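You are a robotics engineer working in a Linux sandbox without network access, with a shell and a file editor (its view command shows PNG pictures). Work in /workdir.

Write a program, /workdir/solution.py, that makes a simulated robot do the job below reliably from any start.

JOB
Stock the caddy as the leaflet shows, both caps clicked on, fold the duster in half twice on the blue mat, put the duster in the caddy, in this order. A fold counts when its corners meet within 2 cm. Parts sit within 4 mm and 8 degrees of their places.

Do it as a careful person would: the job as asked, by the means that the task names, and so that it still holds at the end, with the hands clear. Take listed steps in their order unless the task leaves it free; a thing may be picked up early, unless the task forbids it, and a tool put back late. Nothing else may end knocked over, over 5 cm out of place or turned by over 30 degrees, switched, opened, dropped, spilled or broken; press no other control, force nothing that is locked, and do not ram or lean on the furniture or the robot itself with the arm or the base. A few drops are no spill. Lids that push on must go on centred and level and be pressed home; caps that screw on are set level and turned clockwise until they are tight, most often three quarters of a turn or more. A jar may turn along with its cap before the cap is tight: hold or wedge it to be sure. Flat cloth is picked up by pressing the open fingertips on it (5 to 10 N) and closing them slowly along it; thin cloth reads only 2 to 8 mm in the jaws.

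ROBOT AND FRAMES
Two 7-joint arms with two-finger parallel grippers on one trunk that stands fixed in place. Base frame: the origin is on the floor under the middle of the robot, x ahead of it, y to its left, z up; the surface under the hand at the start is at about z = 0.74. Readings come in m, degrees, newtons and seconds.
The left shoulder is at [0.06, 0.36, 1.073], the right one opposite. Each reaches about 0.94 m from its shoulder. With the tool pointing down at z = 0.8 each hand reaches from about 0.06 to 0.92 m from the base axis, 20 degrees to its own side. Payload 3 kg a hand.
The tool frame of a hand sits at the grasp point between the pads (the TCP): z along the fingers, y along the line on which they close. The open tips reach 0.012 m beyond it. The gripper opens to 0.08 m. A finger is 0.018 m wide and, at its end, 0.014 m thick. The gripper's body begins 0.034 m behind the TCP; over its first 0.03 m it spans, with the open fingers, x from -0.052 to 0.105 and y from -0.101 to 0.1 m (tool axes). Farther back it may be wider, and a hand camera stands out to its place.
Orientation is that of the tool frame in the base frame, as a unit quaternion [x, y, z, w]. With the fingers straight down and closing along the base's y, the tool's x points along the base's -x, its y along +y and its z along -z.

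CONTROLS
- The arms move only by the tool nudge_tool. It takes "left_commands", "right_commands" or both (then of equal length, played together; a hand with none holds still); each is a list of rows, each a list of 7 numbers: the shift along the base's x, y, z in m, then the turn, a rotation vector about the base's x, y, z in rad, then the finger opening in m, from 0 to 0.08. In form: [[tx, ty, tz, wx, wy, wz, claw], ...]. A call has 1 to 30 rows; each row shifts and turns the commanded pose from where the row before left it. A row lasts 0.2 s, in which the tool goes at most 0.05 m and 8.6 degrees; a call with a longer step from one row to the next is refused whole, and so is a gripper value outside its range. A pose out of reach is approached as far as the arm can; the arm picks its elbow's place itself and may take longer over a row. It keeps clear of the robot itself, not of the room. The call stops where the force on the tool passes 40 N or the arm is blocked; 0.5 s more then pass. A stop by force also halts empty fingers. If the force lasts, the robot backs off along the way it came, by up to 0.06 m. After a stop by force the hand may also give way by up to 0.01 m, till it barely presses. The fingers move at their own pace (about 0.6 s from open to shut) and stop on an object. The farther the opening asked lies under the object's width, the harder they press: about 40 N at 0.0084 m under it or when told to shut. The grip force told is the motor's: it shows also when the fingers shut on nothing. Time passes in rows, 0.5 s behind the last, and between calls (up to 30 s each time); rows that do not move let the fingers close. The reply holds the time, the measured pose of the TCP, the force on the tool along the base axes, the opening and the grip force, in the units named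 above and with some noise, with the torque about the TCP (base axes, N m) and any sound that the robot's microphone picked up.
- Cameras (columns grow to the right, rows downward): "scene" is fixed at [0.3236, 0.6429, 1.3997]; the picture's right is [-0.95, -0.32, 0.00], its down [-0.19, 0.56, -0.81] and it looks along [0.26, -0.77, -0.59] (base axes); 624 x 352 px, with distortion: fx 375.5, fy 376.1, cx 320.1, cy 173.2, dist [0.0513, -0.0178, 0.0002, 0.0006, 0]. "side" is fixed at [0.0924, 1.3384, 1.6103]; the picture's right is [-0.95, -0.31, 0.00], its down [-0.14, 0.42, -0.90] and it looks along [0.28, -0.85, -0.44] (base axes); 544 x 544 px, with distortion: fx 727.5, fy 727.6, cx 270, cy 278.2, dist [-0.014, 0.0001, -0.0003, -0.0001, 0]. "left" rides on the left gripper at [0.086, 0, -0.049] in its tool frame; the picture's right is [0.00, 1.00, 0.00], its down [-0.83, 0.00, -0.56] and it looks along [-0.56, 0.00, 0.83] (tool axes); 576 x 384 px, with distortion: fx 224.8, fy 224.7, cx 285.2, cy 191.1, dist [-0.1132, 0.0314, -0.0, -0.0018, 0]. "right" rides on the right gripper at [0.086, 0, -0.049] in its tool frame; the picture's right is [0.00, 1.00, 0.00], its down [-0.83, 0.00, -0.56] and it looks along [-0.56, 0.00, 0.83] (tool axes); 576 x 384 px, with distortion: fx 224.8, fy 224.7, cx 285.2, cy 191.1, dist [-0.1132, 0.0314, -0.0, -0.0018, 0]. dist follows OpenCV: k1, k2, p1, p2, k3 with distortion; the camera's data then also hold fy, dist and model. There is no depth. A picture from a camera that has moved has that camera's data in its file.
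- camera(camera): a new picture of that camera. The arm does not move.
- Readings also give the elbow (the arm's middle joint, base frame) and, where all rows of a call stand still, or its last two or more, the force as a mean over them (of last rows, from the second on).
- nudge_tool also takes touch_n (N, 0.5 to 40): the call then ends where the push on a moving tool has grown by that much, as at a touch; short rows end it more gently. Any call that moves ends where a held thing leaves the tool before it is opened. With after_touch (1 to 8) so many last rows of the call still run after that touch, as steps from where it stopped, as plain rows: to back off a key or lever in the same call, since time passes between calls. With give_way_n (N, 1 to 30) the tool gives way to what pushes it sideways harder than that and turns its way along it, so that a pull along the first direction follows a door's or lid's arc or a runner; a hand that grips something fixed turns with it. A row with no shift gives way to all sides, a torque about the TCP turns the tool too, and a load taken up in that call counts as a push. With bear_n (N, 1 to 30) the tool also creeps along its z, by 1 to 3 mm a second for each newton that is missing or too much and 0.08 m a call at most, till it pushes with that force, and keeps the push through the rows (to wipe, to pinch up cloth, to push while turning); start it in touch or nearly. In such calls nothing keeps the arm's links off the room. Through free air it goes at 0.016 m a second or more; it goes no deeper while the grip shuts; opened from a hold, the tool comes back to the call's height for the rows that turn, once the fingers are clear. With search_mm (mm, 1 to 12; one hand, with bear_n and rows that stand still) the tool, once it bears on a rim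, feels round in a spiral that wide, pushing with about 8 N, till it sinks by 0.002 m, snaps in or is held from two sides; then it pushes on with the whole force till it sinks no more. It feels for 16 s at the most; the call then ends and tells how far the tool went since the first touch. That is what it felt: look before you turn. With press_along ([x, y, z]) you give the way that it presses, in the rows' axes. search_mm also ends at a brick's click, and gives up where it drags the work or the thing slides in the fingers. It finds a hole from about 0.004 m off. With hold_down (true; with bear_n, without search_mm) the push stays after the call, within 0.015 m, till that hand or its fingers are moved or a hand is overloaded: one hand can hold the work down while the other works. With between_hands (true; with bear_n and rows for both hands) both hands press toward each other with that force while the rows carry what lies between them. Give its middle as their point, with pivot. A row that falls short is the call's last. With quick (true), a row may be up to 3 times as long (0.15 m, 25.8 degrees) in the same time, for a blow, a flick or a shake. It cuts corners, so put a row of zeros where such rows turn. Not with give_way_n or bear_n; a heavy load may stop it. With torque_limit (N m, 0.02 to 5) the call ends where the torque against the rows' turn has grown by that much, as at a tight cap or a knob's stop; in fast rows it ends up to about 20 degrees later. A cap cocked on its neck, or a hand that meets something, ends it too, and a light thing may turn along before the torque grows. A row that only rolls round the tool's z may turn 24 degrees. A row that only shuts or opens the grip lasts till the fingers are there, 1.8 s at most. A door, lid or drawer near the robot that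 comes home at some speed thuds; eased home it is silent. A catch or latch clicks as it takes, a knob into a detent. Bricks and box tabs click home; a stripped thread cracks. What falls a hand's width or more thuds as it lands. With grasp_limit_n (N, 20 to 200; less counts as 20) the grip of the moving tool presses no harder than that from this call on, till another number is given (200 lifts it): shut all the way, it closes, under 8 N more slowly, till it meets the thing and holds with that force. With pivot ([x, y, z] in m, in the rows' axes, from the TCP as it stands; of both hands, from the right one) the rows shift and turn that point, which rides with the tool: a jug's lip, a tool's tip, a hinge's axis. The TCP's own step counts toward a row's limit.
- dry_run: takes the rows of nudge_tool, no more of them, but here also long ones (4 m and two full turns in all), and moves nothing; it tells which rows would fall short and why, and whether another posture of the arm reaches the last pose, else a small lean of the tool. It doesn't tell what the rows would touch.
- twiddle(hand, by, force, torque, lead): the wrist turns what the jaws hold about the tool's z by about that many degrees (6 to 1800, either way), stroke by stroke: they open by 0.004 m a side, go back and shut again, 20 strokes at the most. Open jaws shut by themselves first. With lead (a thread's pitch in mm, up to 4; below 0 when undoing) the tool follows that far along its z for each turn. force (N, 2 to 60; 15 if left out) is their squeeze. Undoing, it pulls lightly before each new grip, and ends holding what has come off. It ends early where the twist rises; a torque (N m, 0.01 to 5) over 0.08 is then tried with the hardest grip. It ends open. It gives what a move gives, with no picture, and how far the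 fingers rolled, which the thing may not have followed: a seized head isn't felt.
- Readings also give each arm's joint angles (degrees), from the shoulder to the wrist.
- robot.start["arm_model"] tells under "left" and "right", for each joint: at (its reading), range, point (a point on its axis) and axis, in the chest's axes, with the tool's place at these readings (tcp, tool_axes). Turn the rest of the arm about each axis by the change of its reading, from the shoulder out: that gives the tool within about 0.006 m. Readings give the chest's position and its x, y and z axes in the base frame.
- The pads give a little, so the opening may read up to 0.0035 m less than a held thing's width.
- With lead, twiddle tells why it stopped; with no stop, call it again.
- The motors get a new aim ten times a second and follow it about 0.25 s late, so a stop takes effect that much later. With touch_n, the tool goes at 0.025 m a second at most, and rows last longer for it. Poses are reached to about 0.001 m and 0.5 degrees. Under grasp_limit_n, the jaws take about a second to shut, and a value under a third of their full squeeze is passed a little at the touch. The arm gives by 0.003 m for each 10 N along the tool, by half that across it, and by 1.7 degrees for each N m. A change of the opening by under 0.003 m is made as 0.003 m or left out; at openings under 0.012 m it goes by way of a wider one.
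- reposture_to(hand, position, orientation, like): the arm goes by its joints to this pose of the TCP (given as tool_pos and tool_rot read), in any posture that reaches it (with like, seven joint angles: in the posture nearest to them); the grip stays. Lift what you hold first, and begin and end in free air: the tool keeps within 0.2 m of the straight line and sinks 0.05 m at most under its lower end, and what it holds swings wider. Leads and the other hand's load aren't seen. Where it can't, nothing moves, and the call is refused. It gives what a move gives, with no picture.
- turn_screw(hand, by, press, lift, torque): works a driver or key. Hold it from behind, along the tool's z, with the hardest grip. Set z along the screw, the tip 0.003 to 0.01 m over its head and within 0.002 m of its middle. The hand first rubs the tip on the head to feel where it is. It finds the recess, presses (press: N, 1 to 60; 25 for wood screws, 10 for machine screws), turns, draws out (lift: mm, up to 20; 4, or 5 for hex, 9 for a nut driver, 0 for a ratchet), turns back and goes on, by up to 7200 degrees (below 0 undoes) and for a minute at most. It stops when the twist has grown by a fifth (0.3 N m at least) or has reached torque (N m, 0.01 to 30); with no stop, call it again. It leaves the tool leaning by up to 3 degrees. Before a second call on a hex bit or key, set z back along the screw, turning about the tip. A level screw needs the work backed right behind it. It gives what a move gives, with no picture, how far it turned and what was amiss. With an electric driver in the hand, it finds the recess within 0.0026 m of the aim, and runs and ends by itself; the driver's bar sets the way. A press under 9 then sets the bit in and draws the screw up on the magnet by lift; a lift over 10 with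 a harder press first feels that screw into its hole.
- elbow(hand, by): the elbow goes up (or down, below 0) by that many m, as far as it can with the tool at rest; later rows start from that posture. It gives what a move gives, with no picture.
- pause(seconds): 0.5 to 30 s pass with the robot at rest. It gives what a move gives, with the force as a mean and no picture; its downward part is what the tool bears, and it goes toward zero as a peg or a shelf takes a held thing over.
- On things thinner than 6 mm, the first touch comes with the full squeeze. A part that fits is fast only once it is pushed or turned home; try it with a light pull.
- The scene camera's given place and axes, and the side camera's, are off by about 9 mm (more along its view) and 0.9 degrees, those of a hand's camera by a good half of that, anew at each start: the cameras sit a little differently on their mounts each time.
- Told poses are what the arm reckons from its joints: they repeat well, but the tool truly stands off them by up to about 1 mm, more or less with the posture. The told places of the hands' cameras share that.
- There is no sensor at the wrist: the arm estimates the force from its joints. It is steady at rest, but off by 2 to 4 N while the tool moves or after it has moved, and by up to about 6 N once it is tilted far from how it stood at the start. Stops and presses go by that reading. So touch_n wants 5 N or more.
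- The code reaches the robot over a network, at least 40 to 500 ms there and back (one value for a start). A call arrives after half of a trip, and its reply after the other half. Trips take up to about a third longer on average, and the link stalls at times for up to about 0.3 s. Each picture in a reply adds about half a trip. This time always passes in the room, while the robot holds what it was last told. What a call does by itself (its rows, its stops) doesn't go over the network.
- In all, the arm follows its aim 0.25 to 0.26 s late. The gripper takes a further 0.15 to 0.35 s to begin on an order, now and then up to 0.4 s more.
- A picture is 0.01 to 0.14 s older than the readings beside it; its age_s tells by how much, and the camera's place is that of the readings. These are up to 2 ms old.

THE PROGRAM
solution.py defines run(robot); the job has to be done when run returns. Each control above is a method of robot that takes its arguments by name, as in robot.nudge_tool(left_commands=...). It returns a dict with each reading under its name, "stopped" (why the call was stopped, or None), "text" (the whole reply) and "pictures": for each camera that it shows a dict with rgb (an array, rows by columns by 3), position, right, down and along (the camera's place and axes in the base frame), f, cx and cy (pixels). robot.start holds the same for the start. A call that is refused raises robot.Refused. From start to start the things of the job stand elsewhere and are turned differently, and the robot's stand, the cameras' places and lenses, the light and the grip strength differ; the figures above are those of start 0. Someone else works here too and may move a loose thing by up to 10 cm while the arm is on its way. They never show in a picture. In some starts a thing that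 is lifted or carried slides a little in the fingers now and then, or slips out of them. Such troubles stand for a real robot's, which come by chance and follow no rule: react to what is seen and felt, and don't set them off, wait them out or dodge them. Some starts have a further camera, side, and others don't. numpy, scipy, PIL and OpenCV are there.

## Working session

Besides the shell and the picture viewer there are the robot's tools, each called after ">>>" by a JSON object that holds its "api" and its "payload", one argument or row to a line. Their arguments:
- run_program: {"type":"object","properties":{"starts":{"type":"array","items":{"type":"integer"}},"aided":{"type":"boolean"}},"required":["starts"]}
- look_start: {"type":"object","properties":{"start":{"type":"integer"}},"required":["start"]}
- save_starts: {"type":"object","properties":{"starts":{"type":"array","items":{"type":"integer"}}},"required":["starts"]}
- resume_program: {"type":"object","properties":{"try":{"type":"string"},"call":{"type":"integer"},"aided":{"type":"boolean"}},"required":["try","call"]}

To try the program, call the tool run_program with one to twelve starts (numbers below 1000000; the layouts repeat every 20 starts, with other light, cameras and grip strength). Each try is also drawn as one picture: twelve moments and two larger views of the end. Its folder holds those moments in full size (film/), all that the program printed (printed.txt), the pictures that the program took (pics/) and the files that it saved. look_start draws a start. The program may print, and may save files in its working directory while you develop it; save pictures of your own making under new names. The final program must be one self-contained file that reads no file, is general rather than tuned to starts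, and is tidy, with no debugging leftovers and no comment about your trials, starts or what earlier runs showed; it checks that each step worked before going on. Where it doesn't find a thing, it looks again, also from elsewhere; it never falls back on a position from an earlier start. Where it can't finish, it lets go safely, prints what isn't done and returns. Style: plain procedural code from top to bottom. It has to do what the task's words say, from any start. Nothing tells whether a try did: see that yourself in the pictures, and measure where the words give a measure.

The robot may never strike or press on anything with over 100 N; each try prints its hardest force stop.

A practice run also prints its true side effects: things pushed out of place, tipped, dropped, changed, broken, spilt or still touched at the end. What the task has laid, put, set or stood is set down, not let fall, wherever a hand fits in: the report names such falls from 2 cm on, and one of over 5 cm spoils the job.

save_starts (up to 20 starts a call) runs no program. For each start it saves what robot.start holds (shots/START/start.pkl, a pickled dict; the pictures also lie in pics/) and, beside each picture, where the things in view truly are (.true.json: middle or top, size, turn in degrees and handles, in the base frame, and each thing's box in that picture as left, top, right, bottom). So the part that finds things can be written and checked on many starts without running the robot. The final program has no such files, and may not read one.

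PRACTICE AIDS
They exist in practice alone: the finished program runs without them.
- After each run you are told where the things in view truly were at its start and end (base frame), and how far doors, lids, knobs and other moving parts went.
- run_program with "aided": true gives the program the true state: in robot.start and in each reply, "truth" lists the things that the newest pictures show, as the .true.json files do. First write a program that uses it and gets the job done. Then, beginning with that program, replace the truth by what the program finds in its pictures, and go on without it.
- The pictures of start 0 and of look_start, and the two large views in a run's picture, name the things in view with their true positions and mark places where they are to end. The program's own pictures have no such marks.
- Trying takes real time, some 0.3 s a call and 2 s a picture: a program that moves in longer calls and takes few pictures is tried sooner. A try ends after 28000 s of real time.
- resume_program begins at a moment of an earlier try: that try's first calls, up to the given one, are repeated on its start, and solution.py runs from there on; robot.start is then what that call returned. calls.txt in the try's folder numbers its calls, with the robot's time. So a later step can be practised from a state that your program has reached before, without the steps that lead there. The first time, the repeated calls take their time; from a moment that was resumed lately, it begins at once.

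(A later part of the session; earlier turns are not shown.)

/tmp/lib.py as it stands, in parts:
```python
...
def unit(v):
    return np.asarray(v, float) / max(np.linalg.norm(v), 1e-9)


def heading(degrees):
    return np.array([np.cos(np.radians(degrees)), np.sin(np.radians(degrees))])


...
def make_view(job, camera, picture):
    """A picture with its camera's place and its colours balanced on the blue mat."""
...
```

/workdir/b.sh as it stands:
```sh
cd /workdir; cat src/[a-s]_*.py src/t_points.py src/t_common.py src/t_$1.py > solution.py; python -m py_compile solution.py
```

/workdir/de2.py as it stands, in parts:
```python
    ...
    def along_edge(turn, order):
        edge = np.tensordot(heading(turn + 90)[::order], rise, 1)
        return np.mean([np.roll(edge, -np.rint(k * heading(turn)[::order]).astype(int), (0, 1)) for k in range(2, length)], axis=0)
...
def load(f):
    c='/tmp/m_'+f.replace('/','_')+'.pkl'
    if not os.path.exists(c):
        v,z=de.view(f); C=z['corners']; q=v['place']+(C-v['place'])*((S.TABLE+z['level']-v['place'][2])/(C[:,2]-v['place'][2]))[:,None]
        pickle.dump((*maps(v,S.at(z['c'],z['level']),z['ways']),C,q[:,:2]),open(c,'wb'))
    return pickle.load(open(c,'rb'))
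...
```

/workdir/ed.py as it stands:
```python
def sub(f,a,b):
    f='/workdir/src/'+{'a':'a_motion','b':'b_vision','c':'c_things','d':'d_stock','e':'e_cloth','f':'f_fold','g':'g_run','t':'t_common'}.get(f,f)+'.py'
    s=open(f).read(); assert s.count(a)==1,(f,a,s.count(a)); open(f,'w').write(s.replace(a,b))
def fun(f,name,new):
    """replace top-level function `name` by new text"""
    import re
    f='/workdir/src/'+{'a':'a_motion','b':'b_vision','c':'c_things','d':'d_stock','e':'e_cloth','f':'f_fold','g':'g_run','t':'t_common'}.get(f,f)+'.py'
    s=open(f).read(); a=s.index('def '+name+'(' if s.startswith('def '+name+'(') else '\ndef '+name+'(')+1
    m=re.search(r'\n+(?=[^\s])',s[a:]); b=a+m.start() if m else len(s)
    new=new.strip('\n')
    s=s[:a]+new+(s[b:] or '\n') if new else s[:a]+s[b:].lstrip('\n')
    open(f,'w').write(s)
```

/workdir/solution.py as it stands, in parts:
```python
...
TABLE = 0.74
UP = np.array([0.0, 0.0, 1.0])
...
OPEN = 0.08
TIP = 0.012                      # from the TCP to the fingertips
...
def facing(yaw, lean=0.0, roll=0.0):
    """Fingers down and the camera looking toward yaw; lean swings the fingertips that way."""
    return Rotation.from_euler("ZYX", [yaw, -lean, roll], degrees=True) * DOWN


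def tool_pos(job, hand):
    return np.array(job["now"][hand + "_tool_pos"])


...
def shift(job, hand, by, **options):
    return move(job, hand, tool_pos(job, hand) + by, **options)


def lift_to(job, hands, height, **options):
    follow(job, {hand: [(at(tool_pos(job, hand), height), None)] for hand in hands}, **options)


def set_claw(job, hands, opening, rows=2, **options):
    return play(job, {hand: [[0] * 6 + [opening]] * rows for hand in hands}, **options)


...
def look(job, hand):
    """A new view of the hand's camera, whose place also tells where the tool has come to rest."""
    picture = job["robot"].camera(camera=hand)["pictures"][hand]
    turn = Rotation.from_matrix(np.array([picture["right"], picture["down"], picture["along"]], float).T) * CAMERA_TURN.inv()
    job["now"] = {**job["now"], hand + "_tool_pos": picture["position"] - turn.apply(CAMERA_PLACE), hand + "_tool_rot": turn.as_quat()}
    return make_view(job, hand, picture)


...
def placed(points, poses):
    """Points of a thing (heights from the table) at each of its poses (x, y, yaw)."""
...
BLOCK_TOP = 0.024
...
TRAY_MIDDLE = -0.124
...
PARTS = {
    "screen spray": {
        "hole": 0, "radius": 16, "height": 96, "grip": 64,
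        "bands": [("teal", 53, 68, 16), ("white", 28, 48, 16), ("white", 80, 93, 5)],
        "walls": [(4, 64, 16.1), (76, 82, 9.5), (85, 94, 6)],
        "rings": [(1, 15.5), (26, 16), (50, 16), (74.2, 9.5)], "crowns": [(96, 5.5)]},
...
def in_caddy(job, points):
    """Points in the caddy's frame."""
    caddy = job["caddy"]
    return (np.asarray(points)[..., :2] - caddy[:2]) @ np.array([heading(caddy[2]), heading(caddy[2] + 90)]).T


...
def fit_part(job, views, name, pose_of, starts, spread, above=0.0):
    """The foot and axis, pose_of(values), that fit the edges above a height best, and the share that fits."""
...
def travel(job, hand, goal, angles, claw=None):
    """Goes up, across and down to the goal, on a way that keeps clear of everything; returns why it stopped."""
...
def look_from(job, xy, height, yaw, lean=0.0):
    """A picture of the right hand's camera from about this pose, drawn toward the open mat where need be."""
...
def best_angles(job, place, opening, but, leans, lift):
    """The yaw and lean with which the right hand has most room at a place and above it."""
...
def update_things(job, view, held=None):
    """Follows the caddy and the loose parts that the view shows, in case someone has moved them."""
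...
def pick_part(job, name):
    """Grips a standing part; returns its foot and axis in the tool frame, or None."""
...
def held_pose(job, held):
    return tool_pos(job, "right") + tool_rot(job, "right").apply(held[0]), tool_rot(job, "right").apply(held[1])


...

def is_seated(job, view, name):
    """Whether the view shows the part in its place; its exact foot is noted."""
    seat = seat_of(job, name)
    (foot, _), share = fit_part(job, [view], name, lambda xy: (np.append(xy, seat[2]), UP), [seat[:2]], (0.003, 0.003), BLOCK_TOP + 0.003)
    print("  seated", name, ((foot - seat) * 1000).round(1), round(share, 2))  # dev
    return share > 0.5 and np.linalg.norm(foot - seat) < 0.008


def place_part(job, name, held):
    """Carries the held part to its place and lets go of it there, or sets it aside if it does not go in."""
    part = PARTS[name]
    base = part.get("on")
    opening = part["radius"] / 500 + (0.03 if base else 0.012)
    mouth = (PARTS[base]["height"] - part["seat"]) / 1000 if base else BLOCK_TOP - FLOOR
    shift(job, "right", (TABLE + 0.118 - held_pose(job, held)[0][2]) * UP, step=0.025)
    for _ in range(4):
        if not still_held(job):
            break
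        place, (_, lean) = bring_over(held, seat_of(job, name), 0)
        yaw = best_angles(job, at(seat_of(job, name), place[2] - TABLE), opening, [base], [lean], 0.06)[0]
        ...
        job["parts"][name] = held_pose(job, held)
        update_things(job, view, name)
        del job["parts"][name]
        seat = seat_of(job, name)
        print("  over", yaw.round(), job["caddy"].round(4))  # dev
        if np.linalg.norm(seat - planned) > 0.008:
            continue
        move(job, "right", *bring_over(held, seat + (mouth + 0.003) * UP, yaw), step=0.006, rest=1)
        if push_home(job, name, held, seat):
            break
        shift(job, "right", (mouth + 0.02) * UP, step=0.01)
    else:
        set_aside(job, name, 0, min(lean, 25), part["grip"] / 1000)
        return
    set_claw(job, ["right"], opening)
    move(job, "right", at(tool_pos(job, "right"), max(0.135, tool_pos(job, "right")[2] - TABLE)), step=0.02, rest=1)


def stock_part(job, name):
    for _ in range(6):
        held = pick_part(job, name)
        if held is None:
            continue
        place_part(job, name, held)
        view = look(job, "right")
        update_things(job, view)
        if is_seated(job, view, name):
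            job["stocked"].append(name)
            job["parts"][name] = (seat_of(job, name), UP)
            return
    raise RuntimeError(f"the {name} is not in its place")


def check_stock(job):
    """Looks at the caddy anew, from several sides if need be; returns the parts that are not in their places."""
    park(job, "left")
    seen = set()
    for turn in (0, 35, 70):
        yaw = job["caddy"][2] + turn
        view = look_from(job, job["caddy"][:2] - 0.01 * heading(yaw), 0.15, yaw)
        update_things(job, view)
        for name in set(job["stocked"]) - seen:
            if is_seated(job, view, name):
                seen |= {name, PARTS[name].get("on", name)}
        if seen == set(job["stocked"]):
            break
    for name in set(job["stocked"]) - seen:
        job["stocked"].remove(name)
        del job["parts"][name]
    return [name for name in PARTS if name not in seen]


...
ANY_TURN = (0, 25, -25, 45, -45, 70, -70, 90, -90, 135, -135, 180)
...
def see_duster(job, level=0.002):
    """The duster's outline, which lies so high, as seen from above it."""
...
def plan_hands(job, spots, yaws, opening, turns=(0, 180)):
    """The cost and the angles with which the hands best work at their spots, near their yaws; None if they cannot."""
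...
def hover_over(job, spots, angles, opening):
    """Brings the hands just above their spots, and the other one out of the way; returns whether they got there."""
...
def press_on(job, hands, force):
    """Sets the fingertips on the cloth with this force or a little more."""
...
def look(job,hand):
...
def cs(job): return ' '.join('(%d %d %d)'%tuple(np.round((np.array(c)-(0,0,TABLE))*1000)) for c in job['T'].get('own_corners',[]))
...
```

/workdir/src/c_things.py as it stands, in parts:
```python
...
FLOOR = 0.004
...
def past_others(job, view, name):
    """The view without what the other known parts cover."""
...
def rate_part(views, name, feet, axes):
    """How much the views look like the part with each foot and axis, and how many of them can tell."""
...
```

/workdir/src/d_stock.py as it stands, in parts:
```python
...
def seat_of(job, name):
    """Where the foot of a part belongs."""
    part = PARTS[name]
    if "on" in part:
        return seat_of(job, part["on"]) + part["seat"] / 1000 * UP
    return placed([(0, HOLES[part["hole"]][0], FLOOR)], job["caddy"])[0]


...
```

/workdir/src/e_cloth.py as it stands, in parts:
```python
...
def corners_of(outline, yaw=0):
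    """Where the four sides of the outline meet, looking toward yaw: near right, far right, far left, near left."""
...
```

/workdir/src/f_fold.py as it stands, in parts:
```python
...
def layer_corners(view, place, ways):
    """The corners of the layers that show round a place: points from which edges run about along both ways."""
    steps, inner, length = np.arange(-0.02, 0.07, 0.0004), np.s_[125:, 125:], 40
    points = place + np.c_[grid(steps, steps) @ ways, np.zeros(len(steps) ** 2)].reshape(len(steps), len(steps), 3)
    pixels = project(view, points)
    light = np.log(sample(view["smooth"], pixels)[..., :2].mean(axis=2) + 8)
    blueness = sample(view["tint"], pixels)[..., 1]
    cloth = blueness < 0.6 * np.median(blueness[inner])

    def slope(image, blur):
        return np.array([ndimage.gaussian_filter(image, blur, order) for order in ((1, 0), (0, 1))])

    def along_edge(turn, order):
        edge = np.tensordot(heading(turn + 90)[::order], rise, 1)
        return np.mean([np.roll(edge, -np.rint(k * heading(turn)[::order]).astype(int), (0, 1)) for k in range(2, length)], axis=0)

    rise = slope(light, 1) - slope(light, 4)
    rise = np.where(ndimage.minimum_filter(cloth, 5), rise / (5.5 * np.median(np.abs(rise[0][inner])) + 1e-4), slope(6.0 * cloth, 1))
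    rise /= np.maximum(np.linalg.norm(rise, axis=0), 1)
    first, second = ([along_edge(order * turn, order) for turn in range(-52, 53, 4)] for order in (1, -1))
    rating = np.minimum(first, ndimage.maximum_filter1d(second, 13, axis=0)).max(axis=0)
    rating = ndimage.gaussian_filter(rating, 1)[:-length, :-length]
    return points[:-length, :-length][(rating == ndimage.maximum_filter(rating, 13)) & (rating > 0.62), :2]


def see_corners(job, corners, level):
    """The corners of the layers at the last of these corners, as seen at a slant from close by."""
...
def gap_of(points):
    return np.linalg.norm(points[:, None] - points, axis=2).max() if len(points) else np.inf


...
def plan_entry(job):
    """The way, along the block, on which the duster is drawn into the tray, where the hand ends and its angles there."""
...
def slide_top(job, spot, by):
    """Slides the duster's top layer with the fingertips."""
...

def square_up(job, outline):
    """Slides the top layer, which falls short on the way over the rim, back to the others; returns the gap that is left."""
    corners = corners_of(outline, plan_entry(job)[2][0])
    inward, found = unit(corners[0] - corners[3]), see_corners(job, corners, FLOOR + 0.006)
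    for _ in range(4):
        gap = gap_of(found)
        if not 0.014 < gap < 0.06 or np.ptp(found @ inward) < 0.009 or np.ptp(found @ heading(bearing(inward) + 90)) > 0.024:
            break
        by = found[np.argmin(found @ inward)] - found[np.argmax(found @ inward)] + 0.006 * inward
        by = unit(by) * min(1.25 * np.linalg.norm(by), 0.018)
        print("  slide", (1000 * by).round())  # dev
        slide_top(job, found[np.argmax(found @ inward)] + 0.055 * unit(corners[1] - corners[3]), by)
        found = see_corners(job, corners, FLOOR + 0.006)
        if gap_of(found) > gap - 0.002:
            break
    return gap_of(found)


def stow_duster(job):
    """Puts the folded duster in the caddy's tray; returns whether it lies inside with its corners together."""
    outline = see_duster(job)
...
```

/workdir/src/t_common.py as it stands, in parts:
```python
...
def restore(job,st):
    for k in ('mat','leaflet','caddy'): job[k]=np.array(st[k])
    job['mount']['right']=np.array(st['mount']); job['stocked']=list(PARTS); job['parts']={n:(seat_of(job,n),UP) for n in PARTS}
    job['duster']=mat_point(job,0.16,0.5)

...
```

```bash
cd /workdir && python - <<'EOF'
from ed import *
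sub('f','''    first, second = ([along_edge(order * turn, order) for turn in range(-52, 53, 4)] for order in (1, -1))
''','''    turns = np.arange(-52, 53, 4)
    first, second = (np.array([along_edge(order * turn, order) for turn in turns]) for order in (1, -1))
    onward = first[np.abs(turns) < 30].max(axis=0)
    first = 0.6 * first + 0.4 * np.array([np.roll(onward, -np.rint(length * heading(turn)).astype(int), (0, 1)) for turn in turns])
''')
fun('f','square_up','''def square_up(job, outline):
    """Slides the top layer, which falls short on the way over the rim, back to the lowest; returns the gap that is left."""
    corners = corners_of(outline, plan_entry(job)[2][0])
    inward, found = unit(corners[0] - corners[3]), see_corners(job, corners, FLOOR + 0.006)
    lowest = found[np.argsort(found @ inward)[:1]]
    for _ in range(5):
        gap = gap_of(found)
        if not 0.016 < gap < 0.06:
            break
        top = found[np.argmax(found @ inward)]
        if (top - lowest[0]) @ inward < 0.009:
            break
        by = lowest[0] - top + 0.006 * inward
        print("  slide", (1000 * by).round())  # dev
        slide_top(job, top + 0.055 * unit(corners[1] - corners[3]), unit(by) * min(1.2 * np.linalg.norm(by), 0.018))
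        found = np.vstack([see_corners(job, corners, FLOOR + 0.006), lowest])
        if gap_of(found) > gap - 0.002:
            break
    return gap_of(found)
''')
EOF
sed -n '1,46p;197,222p;257,268p' src/c_things.py; sed -n '107,120p' src/b_vision.py; grep -h "^  seated" runs/07[2-9]*/printed.txt runs/080*/printed.txt | awk '{k=$2" "$3; v=int($NF*10); c[k" "v]++} END{for(x in c) print x, c[x]}' | sort -k1,2 -k3n | awk '{k=$1" "$2; if(k!=p) printf "\n%s:",k; p=k; printf " .%s×%s",$3,$4}'
```

```text
# ---------------------------------------------------------------- the things on the mat

MAT_SIZE = np.array([0.692, 0.717])
LEAFLET_HALF = 0.21
LEAFLET_RISE = np.array([0.134, 0.0, 0.265])     # from the foot of the board to its top

# The caddy's frame: the middle of the block with the holes, x away from the tray.
BLOCK_HALF = (0.032, 0.092)
BLOCK_TOP = 0.024
FLOOR = 0.004
TRAY_MIDDLE = -0.124
HOLES = [(0.066, 0.0168), (0.015, 0.0138), (-0.031, 0.0108), (-0.072, 0.0098)]     # y and radius

# In the leaflet's order, lengths in mm. bands: colour, from, to, radius; walls: from, to, radius;
# rings (edges on the near side) and crowns (edges on the far side): height, radius.
PARTS = {
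    "screen spray": {
        "hole": 0, "radius": 16, "height": 96, "grip": 64,
        "bands": [("teal", 53, 68, 16), ("white", 28, 48, 16), ("white", 80, 93, 5)],
        "walls": [(4, 64, 16.1), (76, 82, 9.5), (85, 94, 6)],
        "rings": [(1, 15.5), (26, 16), (50, 16), (74.2, 9.5)], "crowns": [(96, 5.5)]},
    "spray cap": {
        "on": "screen spray", "seat": 74, "radius": 12.5, "height": 26, "grip": 17,
        "bands": [("orange", 8, 22, 11), ("orange", 26, 26, -7)],
        "walls": [(2, 24, 12.5)], "rings": [(0, 12.5), (25.8, 11.8)], "crowns": [(25.5, 12.1)]},
    "swab tube": {
        "hole": 1, "radius": 13, "height": 71, "grip": 54,
        "bands": [("green", 31, 57, 13), ("white", 64, 70, 8)],
        "walls": [(4, 60, 13.1), (64, 68, 10.7)], "rings": [(1, 12.5), (28, 13), (60, 13)], "crowns": []},
    "tube cap": {
        "on": "swab tube", "seat": 62, "radius": 13.5, "height": 17, "grip": 14,
        "bands": [("green", 6, 14, 12), ("green", 17, 17, -8)],
        "walls": [(2, 15, 13.5)], "rings": [(0, 13.5), (16.8, 12.8)], "crowns": [(16.5, 13.1)]},
    "dusting brush": {
        "hole": 2, "radius": 10, "height": 75, "grip": 44,
        "bands": [("red", 12, 36, 10), ("black", 56, 70, 8)],
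        "walls": [(4, 46, 10)], "rings": [(1, 9.5), (40, 10)], "crowns": []},
    "key cleaner": {
        "hole": 3, "radius": 9, "height": 80, "grip": 58,
        "bands": [("lilac", 22, 52, 9), ("white", 63, 77, 7)],
        "walls": [(4, 77, 9)], "rings": [(0, 8.5), (58, 9)], "crowns": [(80, 7.7)]},
}


def part_pattern(name):
    """Where the colours of a standing part show to a camera that lies toward x."""
    pattern = [(colour, np.array([(*radius * heading(turn), z) for z in np.linspace(low, high, 3)
                                  for turn in (-35, 0, 35)]) / 1000)
               for colour, low, high, radius in PARTS[name]["bands"]]
    colour, low, high, _ = PARTS[name]["bands"][0]
    beside = PARTS[name]["radius"] + 8
    return pattern + [("not " + colour, grid(0, y, (low, high)) / 1000) for y in (-beside, beside)]


def rate_part(views, name, feet, axes):
    """How much the views look like the part with each foot and axis, and how many of them can tell."""
    feet, axes = np.broadcast_arrays(np.atleast_2d(feet), axes)
    total, count = 0.0, 0.0
    for view in views:
        toward = view["place"] - feet
        side = np.cross(axes, toward)
        slant = np.linalg.norm(side, axis=1) / np.linalg.norm(toward, axis=1)
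        side /= np.linalg.norm(side, axis=1, keepdims=True) + 1e-9
        frames = np.stack([np.cross(side, axes), side, axes], axis=1)
        match, sight = colour_match(view, [(colour, feet[:, None] + points @ frames) for colour, points in part_pattern(name)])
        weight = (sight > 0.7) * (1.0 if "on" in PARTS[name] else np.clip((slant - 0.15) / 0.15, 0, 1))
        total, count = total + match * weight, count + weight
    return total / np.maximum(count, min(len(views), 2)), count


def fit_part(job, views, name, pose_of, starts, spread, above=0.0):
    """The foot and axis, pose_of(values), that fit the edges above a height best, and the share that fits."""
    fits = []
    for start in starts:
        first = [part_outline(view, name, *pose_of(start)) for view in views]
        clear = [unhidden(job, outline, name) & (outline[1][:, 2] > TABLE + above - 0.001) for outline in first]
        fits.append(fit_outlines(
            lambda values: [(*part_outline(view, name, *pose_of(values)), seen) for view, seen in zip(views, clear)],
            start, np.array(spread)))
    values, share = max(fits, key=lambda fit: fit[1])
    return pose_of(values), share

def colour_match(view, pattern):
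    """How well a pattern, [(colour, points for each pose), ...], shows at each pose, and how much is in sight."""
    match, sight = 1.0, 1.0
    for colour, points in pattern:
        pixels = project(view, points)
        seen = sample(view["masks"]["seen"], pixels)
        shown = (sample(view["masks"][colour.removeprefix("not ")], pixels) * seen).sum(axis=1) / (seen.sum(axis=1) + 1e-3)
        if colour.startswith("not "):
            match = match * (1 - shown)
        else:
            match, sight = match * shown, np.minimum(sight, seen.mean(axis=1))
    return match ** (2 / len(pattern)), sight



dusting brush: .6×1 .8×1 .9×98 .10×38
key cleaner: .9×53 .10×81
screen spray: .0×1 .3×1 .4×34 .5×56 .6×8 .8×27 .9×16
spray cap: .0×8 .4×5 .5×3 .6×1 .7×6 .8×88 .9×39
swab tube: .0×2 .6×2 .7×11 .8×52 .9×71 .10×2
tube cap: .0×5 .3×1 .6×26 .7×60 .8×34 .9×16
```

```bash
cd /workdir && grep -c "onward\|lowest" src/f_fold.py && sh b.sh all && cat > t13.py <<'EOF'
import sys,glob,os,json,cv2,numpy as np, solution as S
for d in sorted(glob.glob('runs/080*')+glob.glob('runs/079*')):
    st=eval([l for l in open(d+'/printed.txt') if l.startswith('STATE')][0][6:])
    t_st=float([l for l in open(d+'/printed.txt') if l.startswith('STOCKED')][0].split()[1])
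    ts=[float(l.split()[1]) for l in open(d+'/calls.txt') if l.split()[-1]=='camera']
    fs=sorted((f for f in glob.glob(d+'/pics/*.png') if not os.path.basename(f).startswith('000')),key=lambda f:int(os.path.basename(f).split('_')[0]))
    ts=ts[len(ts)-len(fs):]
    job={'now':{'right_tool_pos':np.array([9,9,9.]),'right_tool_rot':[0,1,0,0],'right_gripper_width':.08},'balance':{},'mount':{'right':np.zeros(6)}}
    S.restore(job,st); out=d[5:]
    first=True
    for t,f in zip(ts,fs):
        if 'right' not in f or t>t_st+1: continue
        j=json.load(open(f[:-3]+'json'))
        near=np.linalg.norm(np.array(j['position'][:2])-job['caddy'][:2])<.17 and j['position'][2]<.97
        if not first and not(near and t>50): continue
        j['rgb']=cv2.imread(f)[:,:,::-1]; v=S.make_view(job,'right',j)
        if first: first=False; continue
        out+=' '+'/'.join('%d'%(100*S.rate_part([S.past_others(job,v,n)] if 0 else [v],n,S.seat_of(job,n),S.UP)[0][0]) for n in ('spray cap','tube cap'))
    print(out)
EOF
python t13.py
```

```text
7
079_start400 0/0 0/0 7/0 66/0 11/52 49/0 15/7 49/55 0/0 26/20 86/0 0/2 46/28 93/74
079_start402 0/0 0/0 7/0 75/0 0/0 1/54 43/0 28/8 53/62 0/0 73/58 0/0 0/94 0/80 94/78
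079_start403 0/0 0/0 54/0 0/0 1/63 37/0 0/0 51/8 41/93 0/0 36/25 56/59 0/19 0/28 91/68
079_start404 0/0 6/0 88/0 0/0 3/77 6/0 61/8 58/90 0/0 48/58 88/74 0/74 88/76 57/61
079_start408 0/0 6/0 76/0 37/0 12/26 66/0 16/7 45/37 0/0 31/23 0/0 0/63 0/57 97/69
079_start410 0/0 7/0 69/0 1/95 47/0 3/8 59/82 0/0 80/74 0/0 0/0 67/82 94/89
079_start411 0/0 5/0 61/0 77/0 8/74 6/0 8/8 44/52 0/0 0/71 73/76 0/36 0/47 74/60
079_start415 0/0 0/0 7/0 70/0 0/0 6/52 5/0 76/0 15/7 48/51 0/77 0/0 54/65 0/0 0/13 56/59 90/78
079_start416 0/0 0/0 3/0 83/0 26/0 11/69 57/0 0/0 11/8 41/47 0/0 1/0 27/40 0/0 0/0 38/24 90/73
079_start417 0/0 7/0 58/0 27/0 13/59 58/0 11/7 34/43 0/0 0/0 28/21 62/94 0/73 91/67 98/75
079_start418 0/0 0/0 6/0 84/0 9/37 28/0 0/8 42/46 0/0 80/50 0/4 4/14 95/87
079_start419 0/0 7/0 60/1 9/0 8/72 52/0 0/0 14/8 48/54 0/0 26/21 43/92 0/80 87/72 94/76
080_start422 0/0 0/0 7/0 87/0 0/0 1/40 56/0 26/8 57/63 0/0 72/59 0/0 0/89 0/82 98/76
080_start424 0/0 0/0 6/0 92/0 0/0 4/53 6/0 49/7 47/88 0/0 38/58 93/74 91/80 89/84 64/57
080_start428 0/0 6/0 84/0 34/0 19/54 73/0 18/8 60/54 0/0 31/25 0/0 0/46 0/42 86/69
080_start429 0/0 0/0 6/0 93/0 8/76 41/0 3/7 37/55 0/1 35/33 95/0 0/0 46/26 91/71
080_start431 0/0 6/0 84/0 85/0 7/67 6/0 13/8 68/52 0/0 0/75 77/79 0/42 0/55 86/64
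080_start435 0/0 0/0 0/0 0/0 0/56 0/0 0/0 0/8 0/54 0/76 0/0 0/61 0/0 0/6 0/61 0/71 5/66
080_start444 0/0 0/0 4/0 87/0 0/0 3/74 5/0 59/8 57/88 0/0 41/66 87/70 90/81 88/83 68/66
080_start451 0/0 6/0 62/0 80/0 8/42 6/0 14/8 70/62 0/0 0/78 76/88 0/80 0/70 79/63
```

```bash
cd /workdir && python - <<'EOF'
from ed import *
fun('d','is_seated','''def is_seated(job, view, name):
    """Whether the view shows the part in its place."""
    seat = seat_of(job, name)
    (foot, _), share = fit_part(job, [view], name, lambda xy: (np.append(xy, seat[2]), UP), [seat[:2]], (0.003, 0.003), BLOCK_TOP + 0.003)
    coloured = "on" not in PARTS[name] or rate_part([view], name, foot, UP)[0][0] > 0.22
    print("  seated", name, ((foot - seat) * 1000).round(1), coloured, round(share, 2))  # dev
    return coloured and share > 0.5 and np.linalg.norm(foot - seat) < 0.008
''')
sub('d','''    """Carries the held part to its place and lets go of it there, or sets it aside if it does not go in."""
    part = PARTS[name]
''','''    """Carries the held part to its place and lets go of it there, or else sets it aside; returns whether it went home."""
    part, home = PARTS[name], False
''')
sub('d','''        if push_home(job, name, held, seat):
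            break
''','''        home = push_home(job, name, held, seat)
        if home:
            break
''')
sub('d','''part["grip"] / 1000)
        return
    set_claw''','''part["grip"] / 1000)
        return False
    set_claw''')
sub('d','''- TABLE)), step=0.02, rest=1)


def stock_part''','''- TABLE)), step=0.02, rest=1)
    return home


def press_cap(job, name):
    """Presses a cap that lies loose on its neck home with the fingertips."""
    place = seat_of(job, name) + (PARTS[name]["height"] / 1000 + TIP) * UP
    angles = best_angles(job, place, 0.002, [name, PARTS[name]["on"]], (0, 10, 20, -15), 0.05)
    if not travel(job, "right", place + (TIP + 0.015) * UP - facing(*angles).apply(TIP * UP), angles, 0.002):
        shift(job, "right", -0.028 * UP, step=0.0015, touch_n=28)
    print("  press_cap", job["now"].get("heard"), (1000 * (tool_pos(job, "right") - place)).round(1), angles.round())  # dev
    lift_to(job, ["right"], 0.15, step=0.02, claw=OPEN)


def see_caddy(job, turn=None):
    """A view of the caddy, from where the hand is or from above it with the hand turned so far."""
    if turn is None:
        view = look(job, "right")
    else:
        yaw = job["caddy"][2] + turn
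        view = look_from(job, job["caddy"][:2] - 0.01 * heading(yaw), 0.15, yaw)
    update_things(job, view)
    return view


def stock_part''')
fun('d','stock_part','''def stock_part(job, name):
    for _ in range(6):
        held = pick_part(job, name)
        if held is None:
            continue
        home = place_part(job, name, held)
        if any(is_seated(job, see_caddy(job, turn), name) for turn in ((None, 0, 50) if home else (0,))):
            if "on" in PARTS[name] and not home:
                press_cap(job, name)
            job["stocked"].append(name)
            job["parts"][name] = (seat_of(job, name), UP)
            return
    raise RuntimeError(f"the {name} is not in its place")
''')
sub('d','''        yaw = job["caddy"][2] + turn
        view = look_from(job, job["caddy"][:2] - 0.01 * heading(yaw), 0.15, yaw)
        update_things(job, view)
        for name''','''        view = see_caddy(job, turn)
        for name''')
sub('g','''        check_stock(job)
    except''','''        check_stock(job)
        extra(job)  # dev
    except''')
EOF
cat > src/t_all.py <<'EOF'

CYCLES=1
_push_home, _place_part = push_home, place_part
def push_home(job, name, held, seat):
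    if name != 'tube cap': return _push_home(job, name, held, seat)
    job['heard']=''
    shift(job, "right", -(held_pose(job, held)[0][2] - seat[2] - 0.004) * UP, step=0.0025, touch_n=5); print('  loose', job['heard'])
    return True
def place_part(job, name, held):
    return _place_part(job, name, held) and name != 'tube cap'
def extra(job):
    def state(tag):
        look(job,'right'); C=np.array(job['T']['own_corners']); print('PAT',tag,cs(job),round(1000*gap_of(C[:,:2])),round(1000*gap_of(C))); return C
    see_duster(job, FLOOR + 0.002); C=state('before')
    for inset,force in ((0.014,10),(0.03,10)):
        top=C[np.argmax(C[:,2]),:2]; spot=top+inset*unit(job['duster']-top)
        spot=placed([(*np.clip(in_caddy(job,spot[None])[0],(TRAY_MIDDLE-.066,-.062),(TRAY_MIDDLE+.066,.062)),0)],job['caddy'])[0,:2]
        plan = plan_hands(job, {"right": spot}, {"right": job["caddy"][2]}, 0.002, ANY_TURN)
        if plan and hover_over(job, {"right": spot}, plan[1], 0.002):
            press_on(job, ["right"], force); set_claw(job,['right'],0.002,5); lift_to(job, ["right"], 0.09, step=0.02, rest=3)
            C=state(str(((spot-top)*1000).round()))
EOF
sh b.sh all; sed -n '/^def in_caddy/,/^def over_caddy/p' solution.py; python -c "import solution"
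```

```text
def in_caddy(job, points):
    """Points in the caddy's frame."""
    caddy = job["caddy"]
    return (np.asarray(points)[..., :2] - caddy[:2]) @ np.array([heading(caddy[2]), heading(caddy[2] + 90)]).T


def over_caddy(job, points):
```

```bash
cd /workdir; rm -rf src_bak11; cp -r src src_bak11; df -h /workdir | tail -1
```

```text
/dev/vda        252G  5.4G   76G   7% /
```

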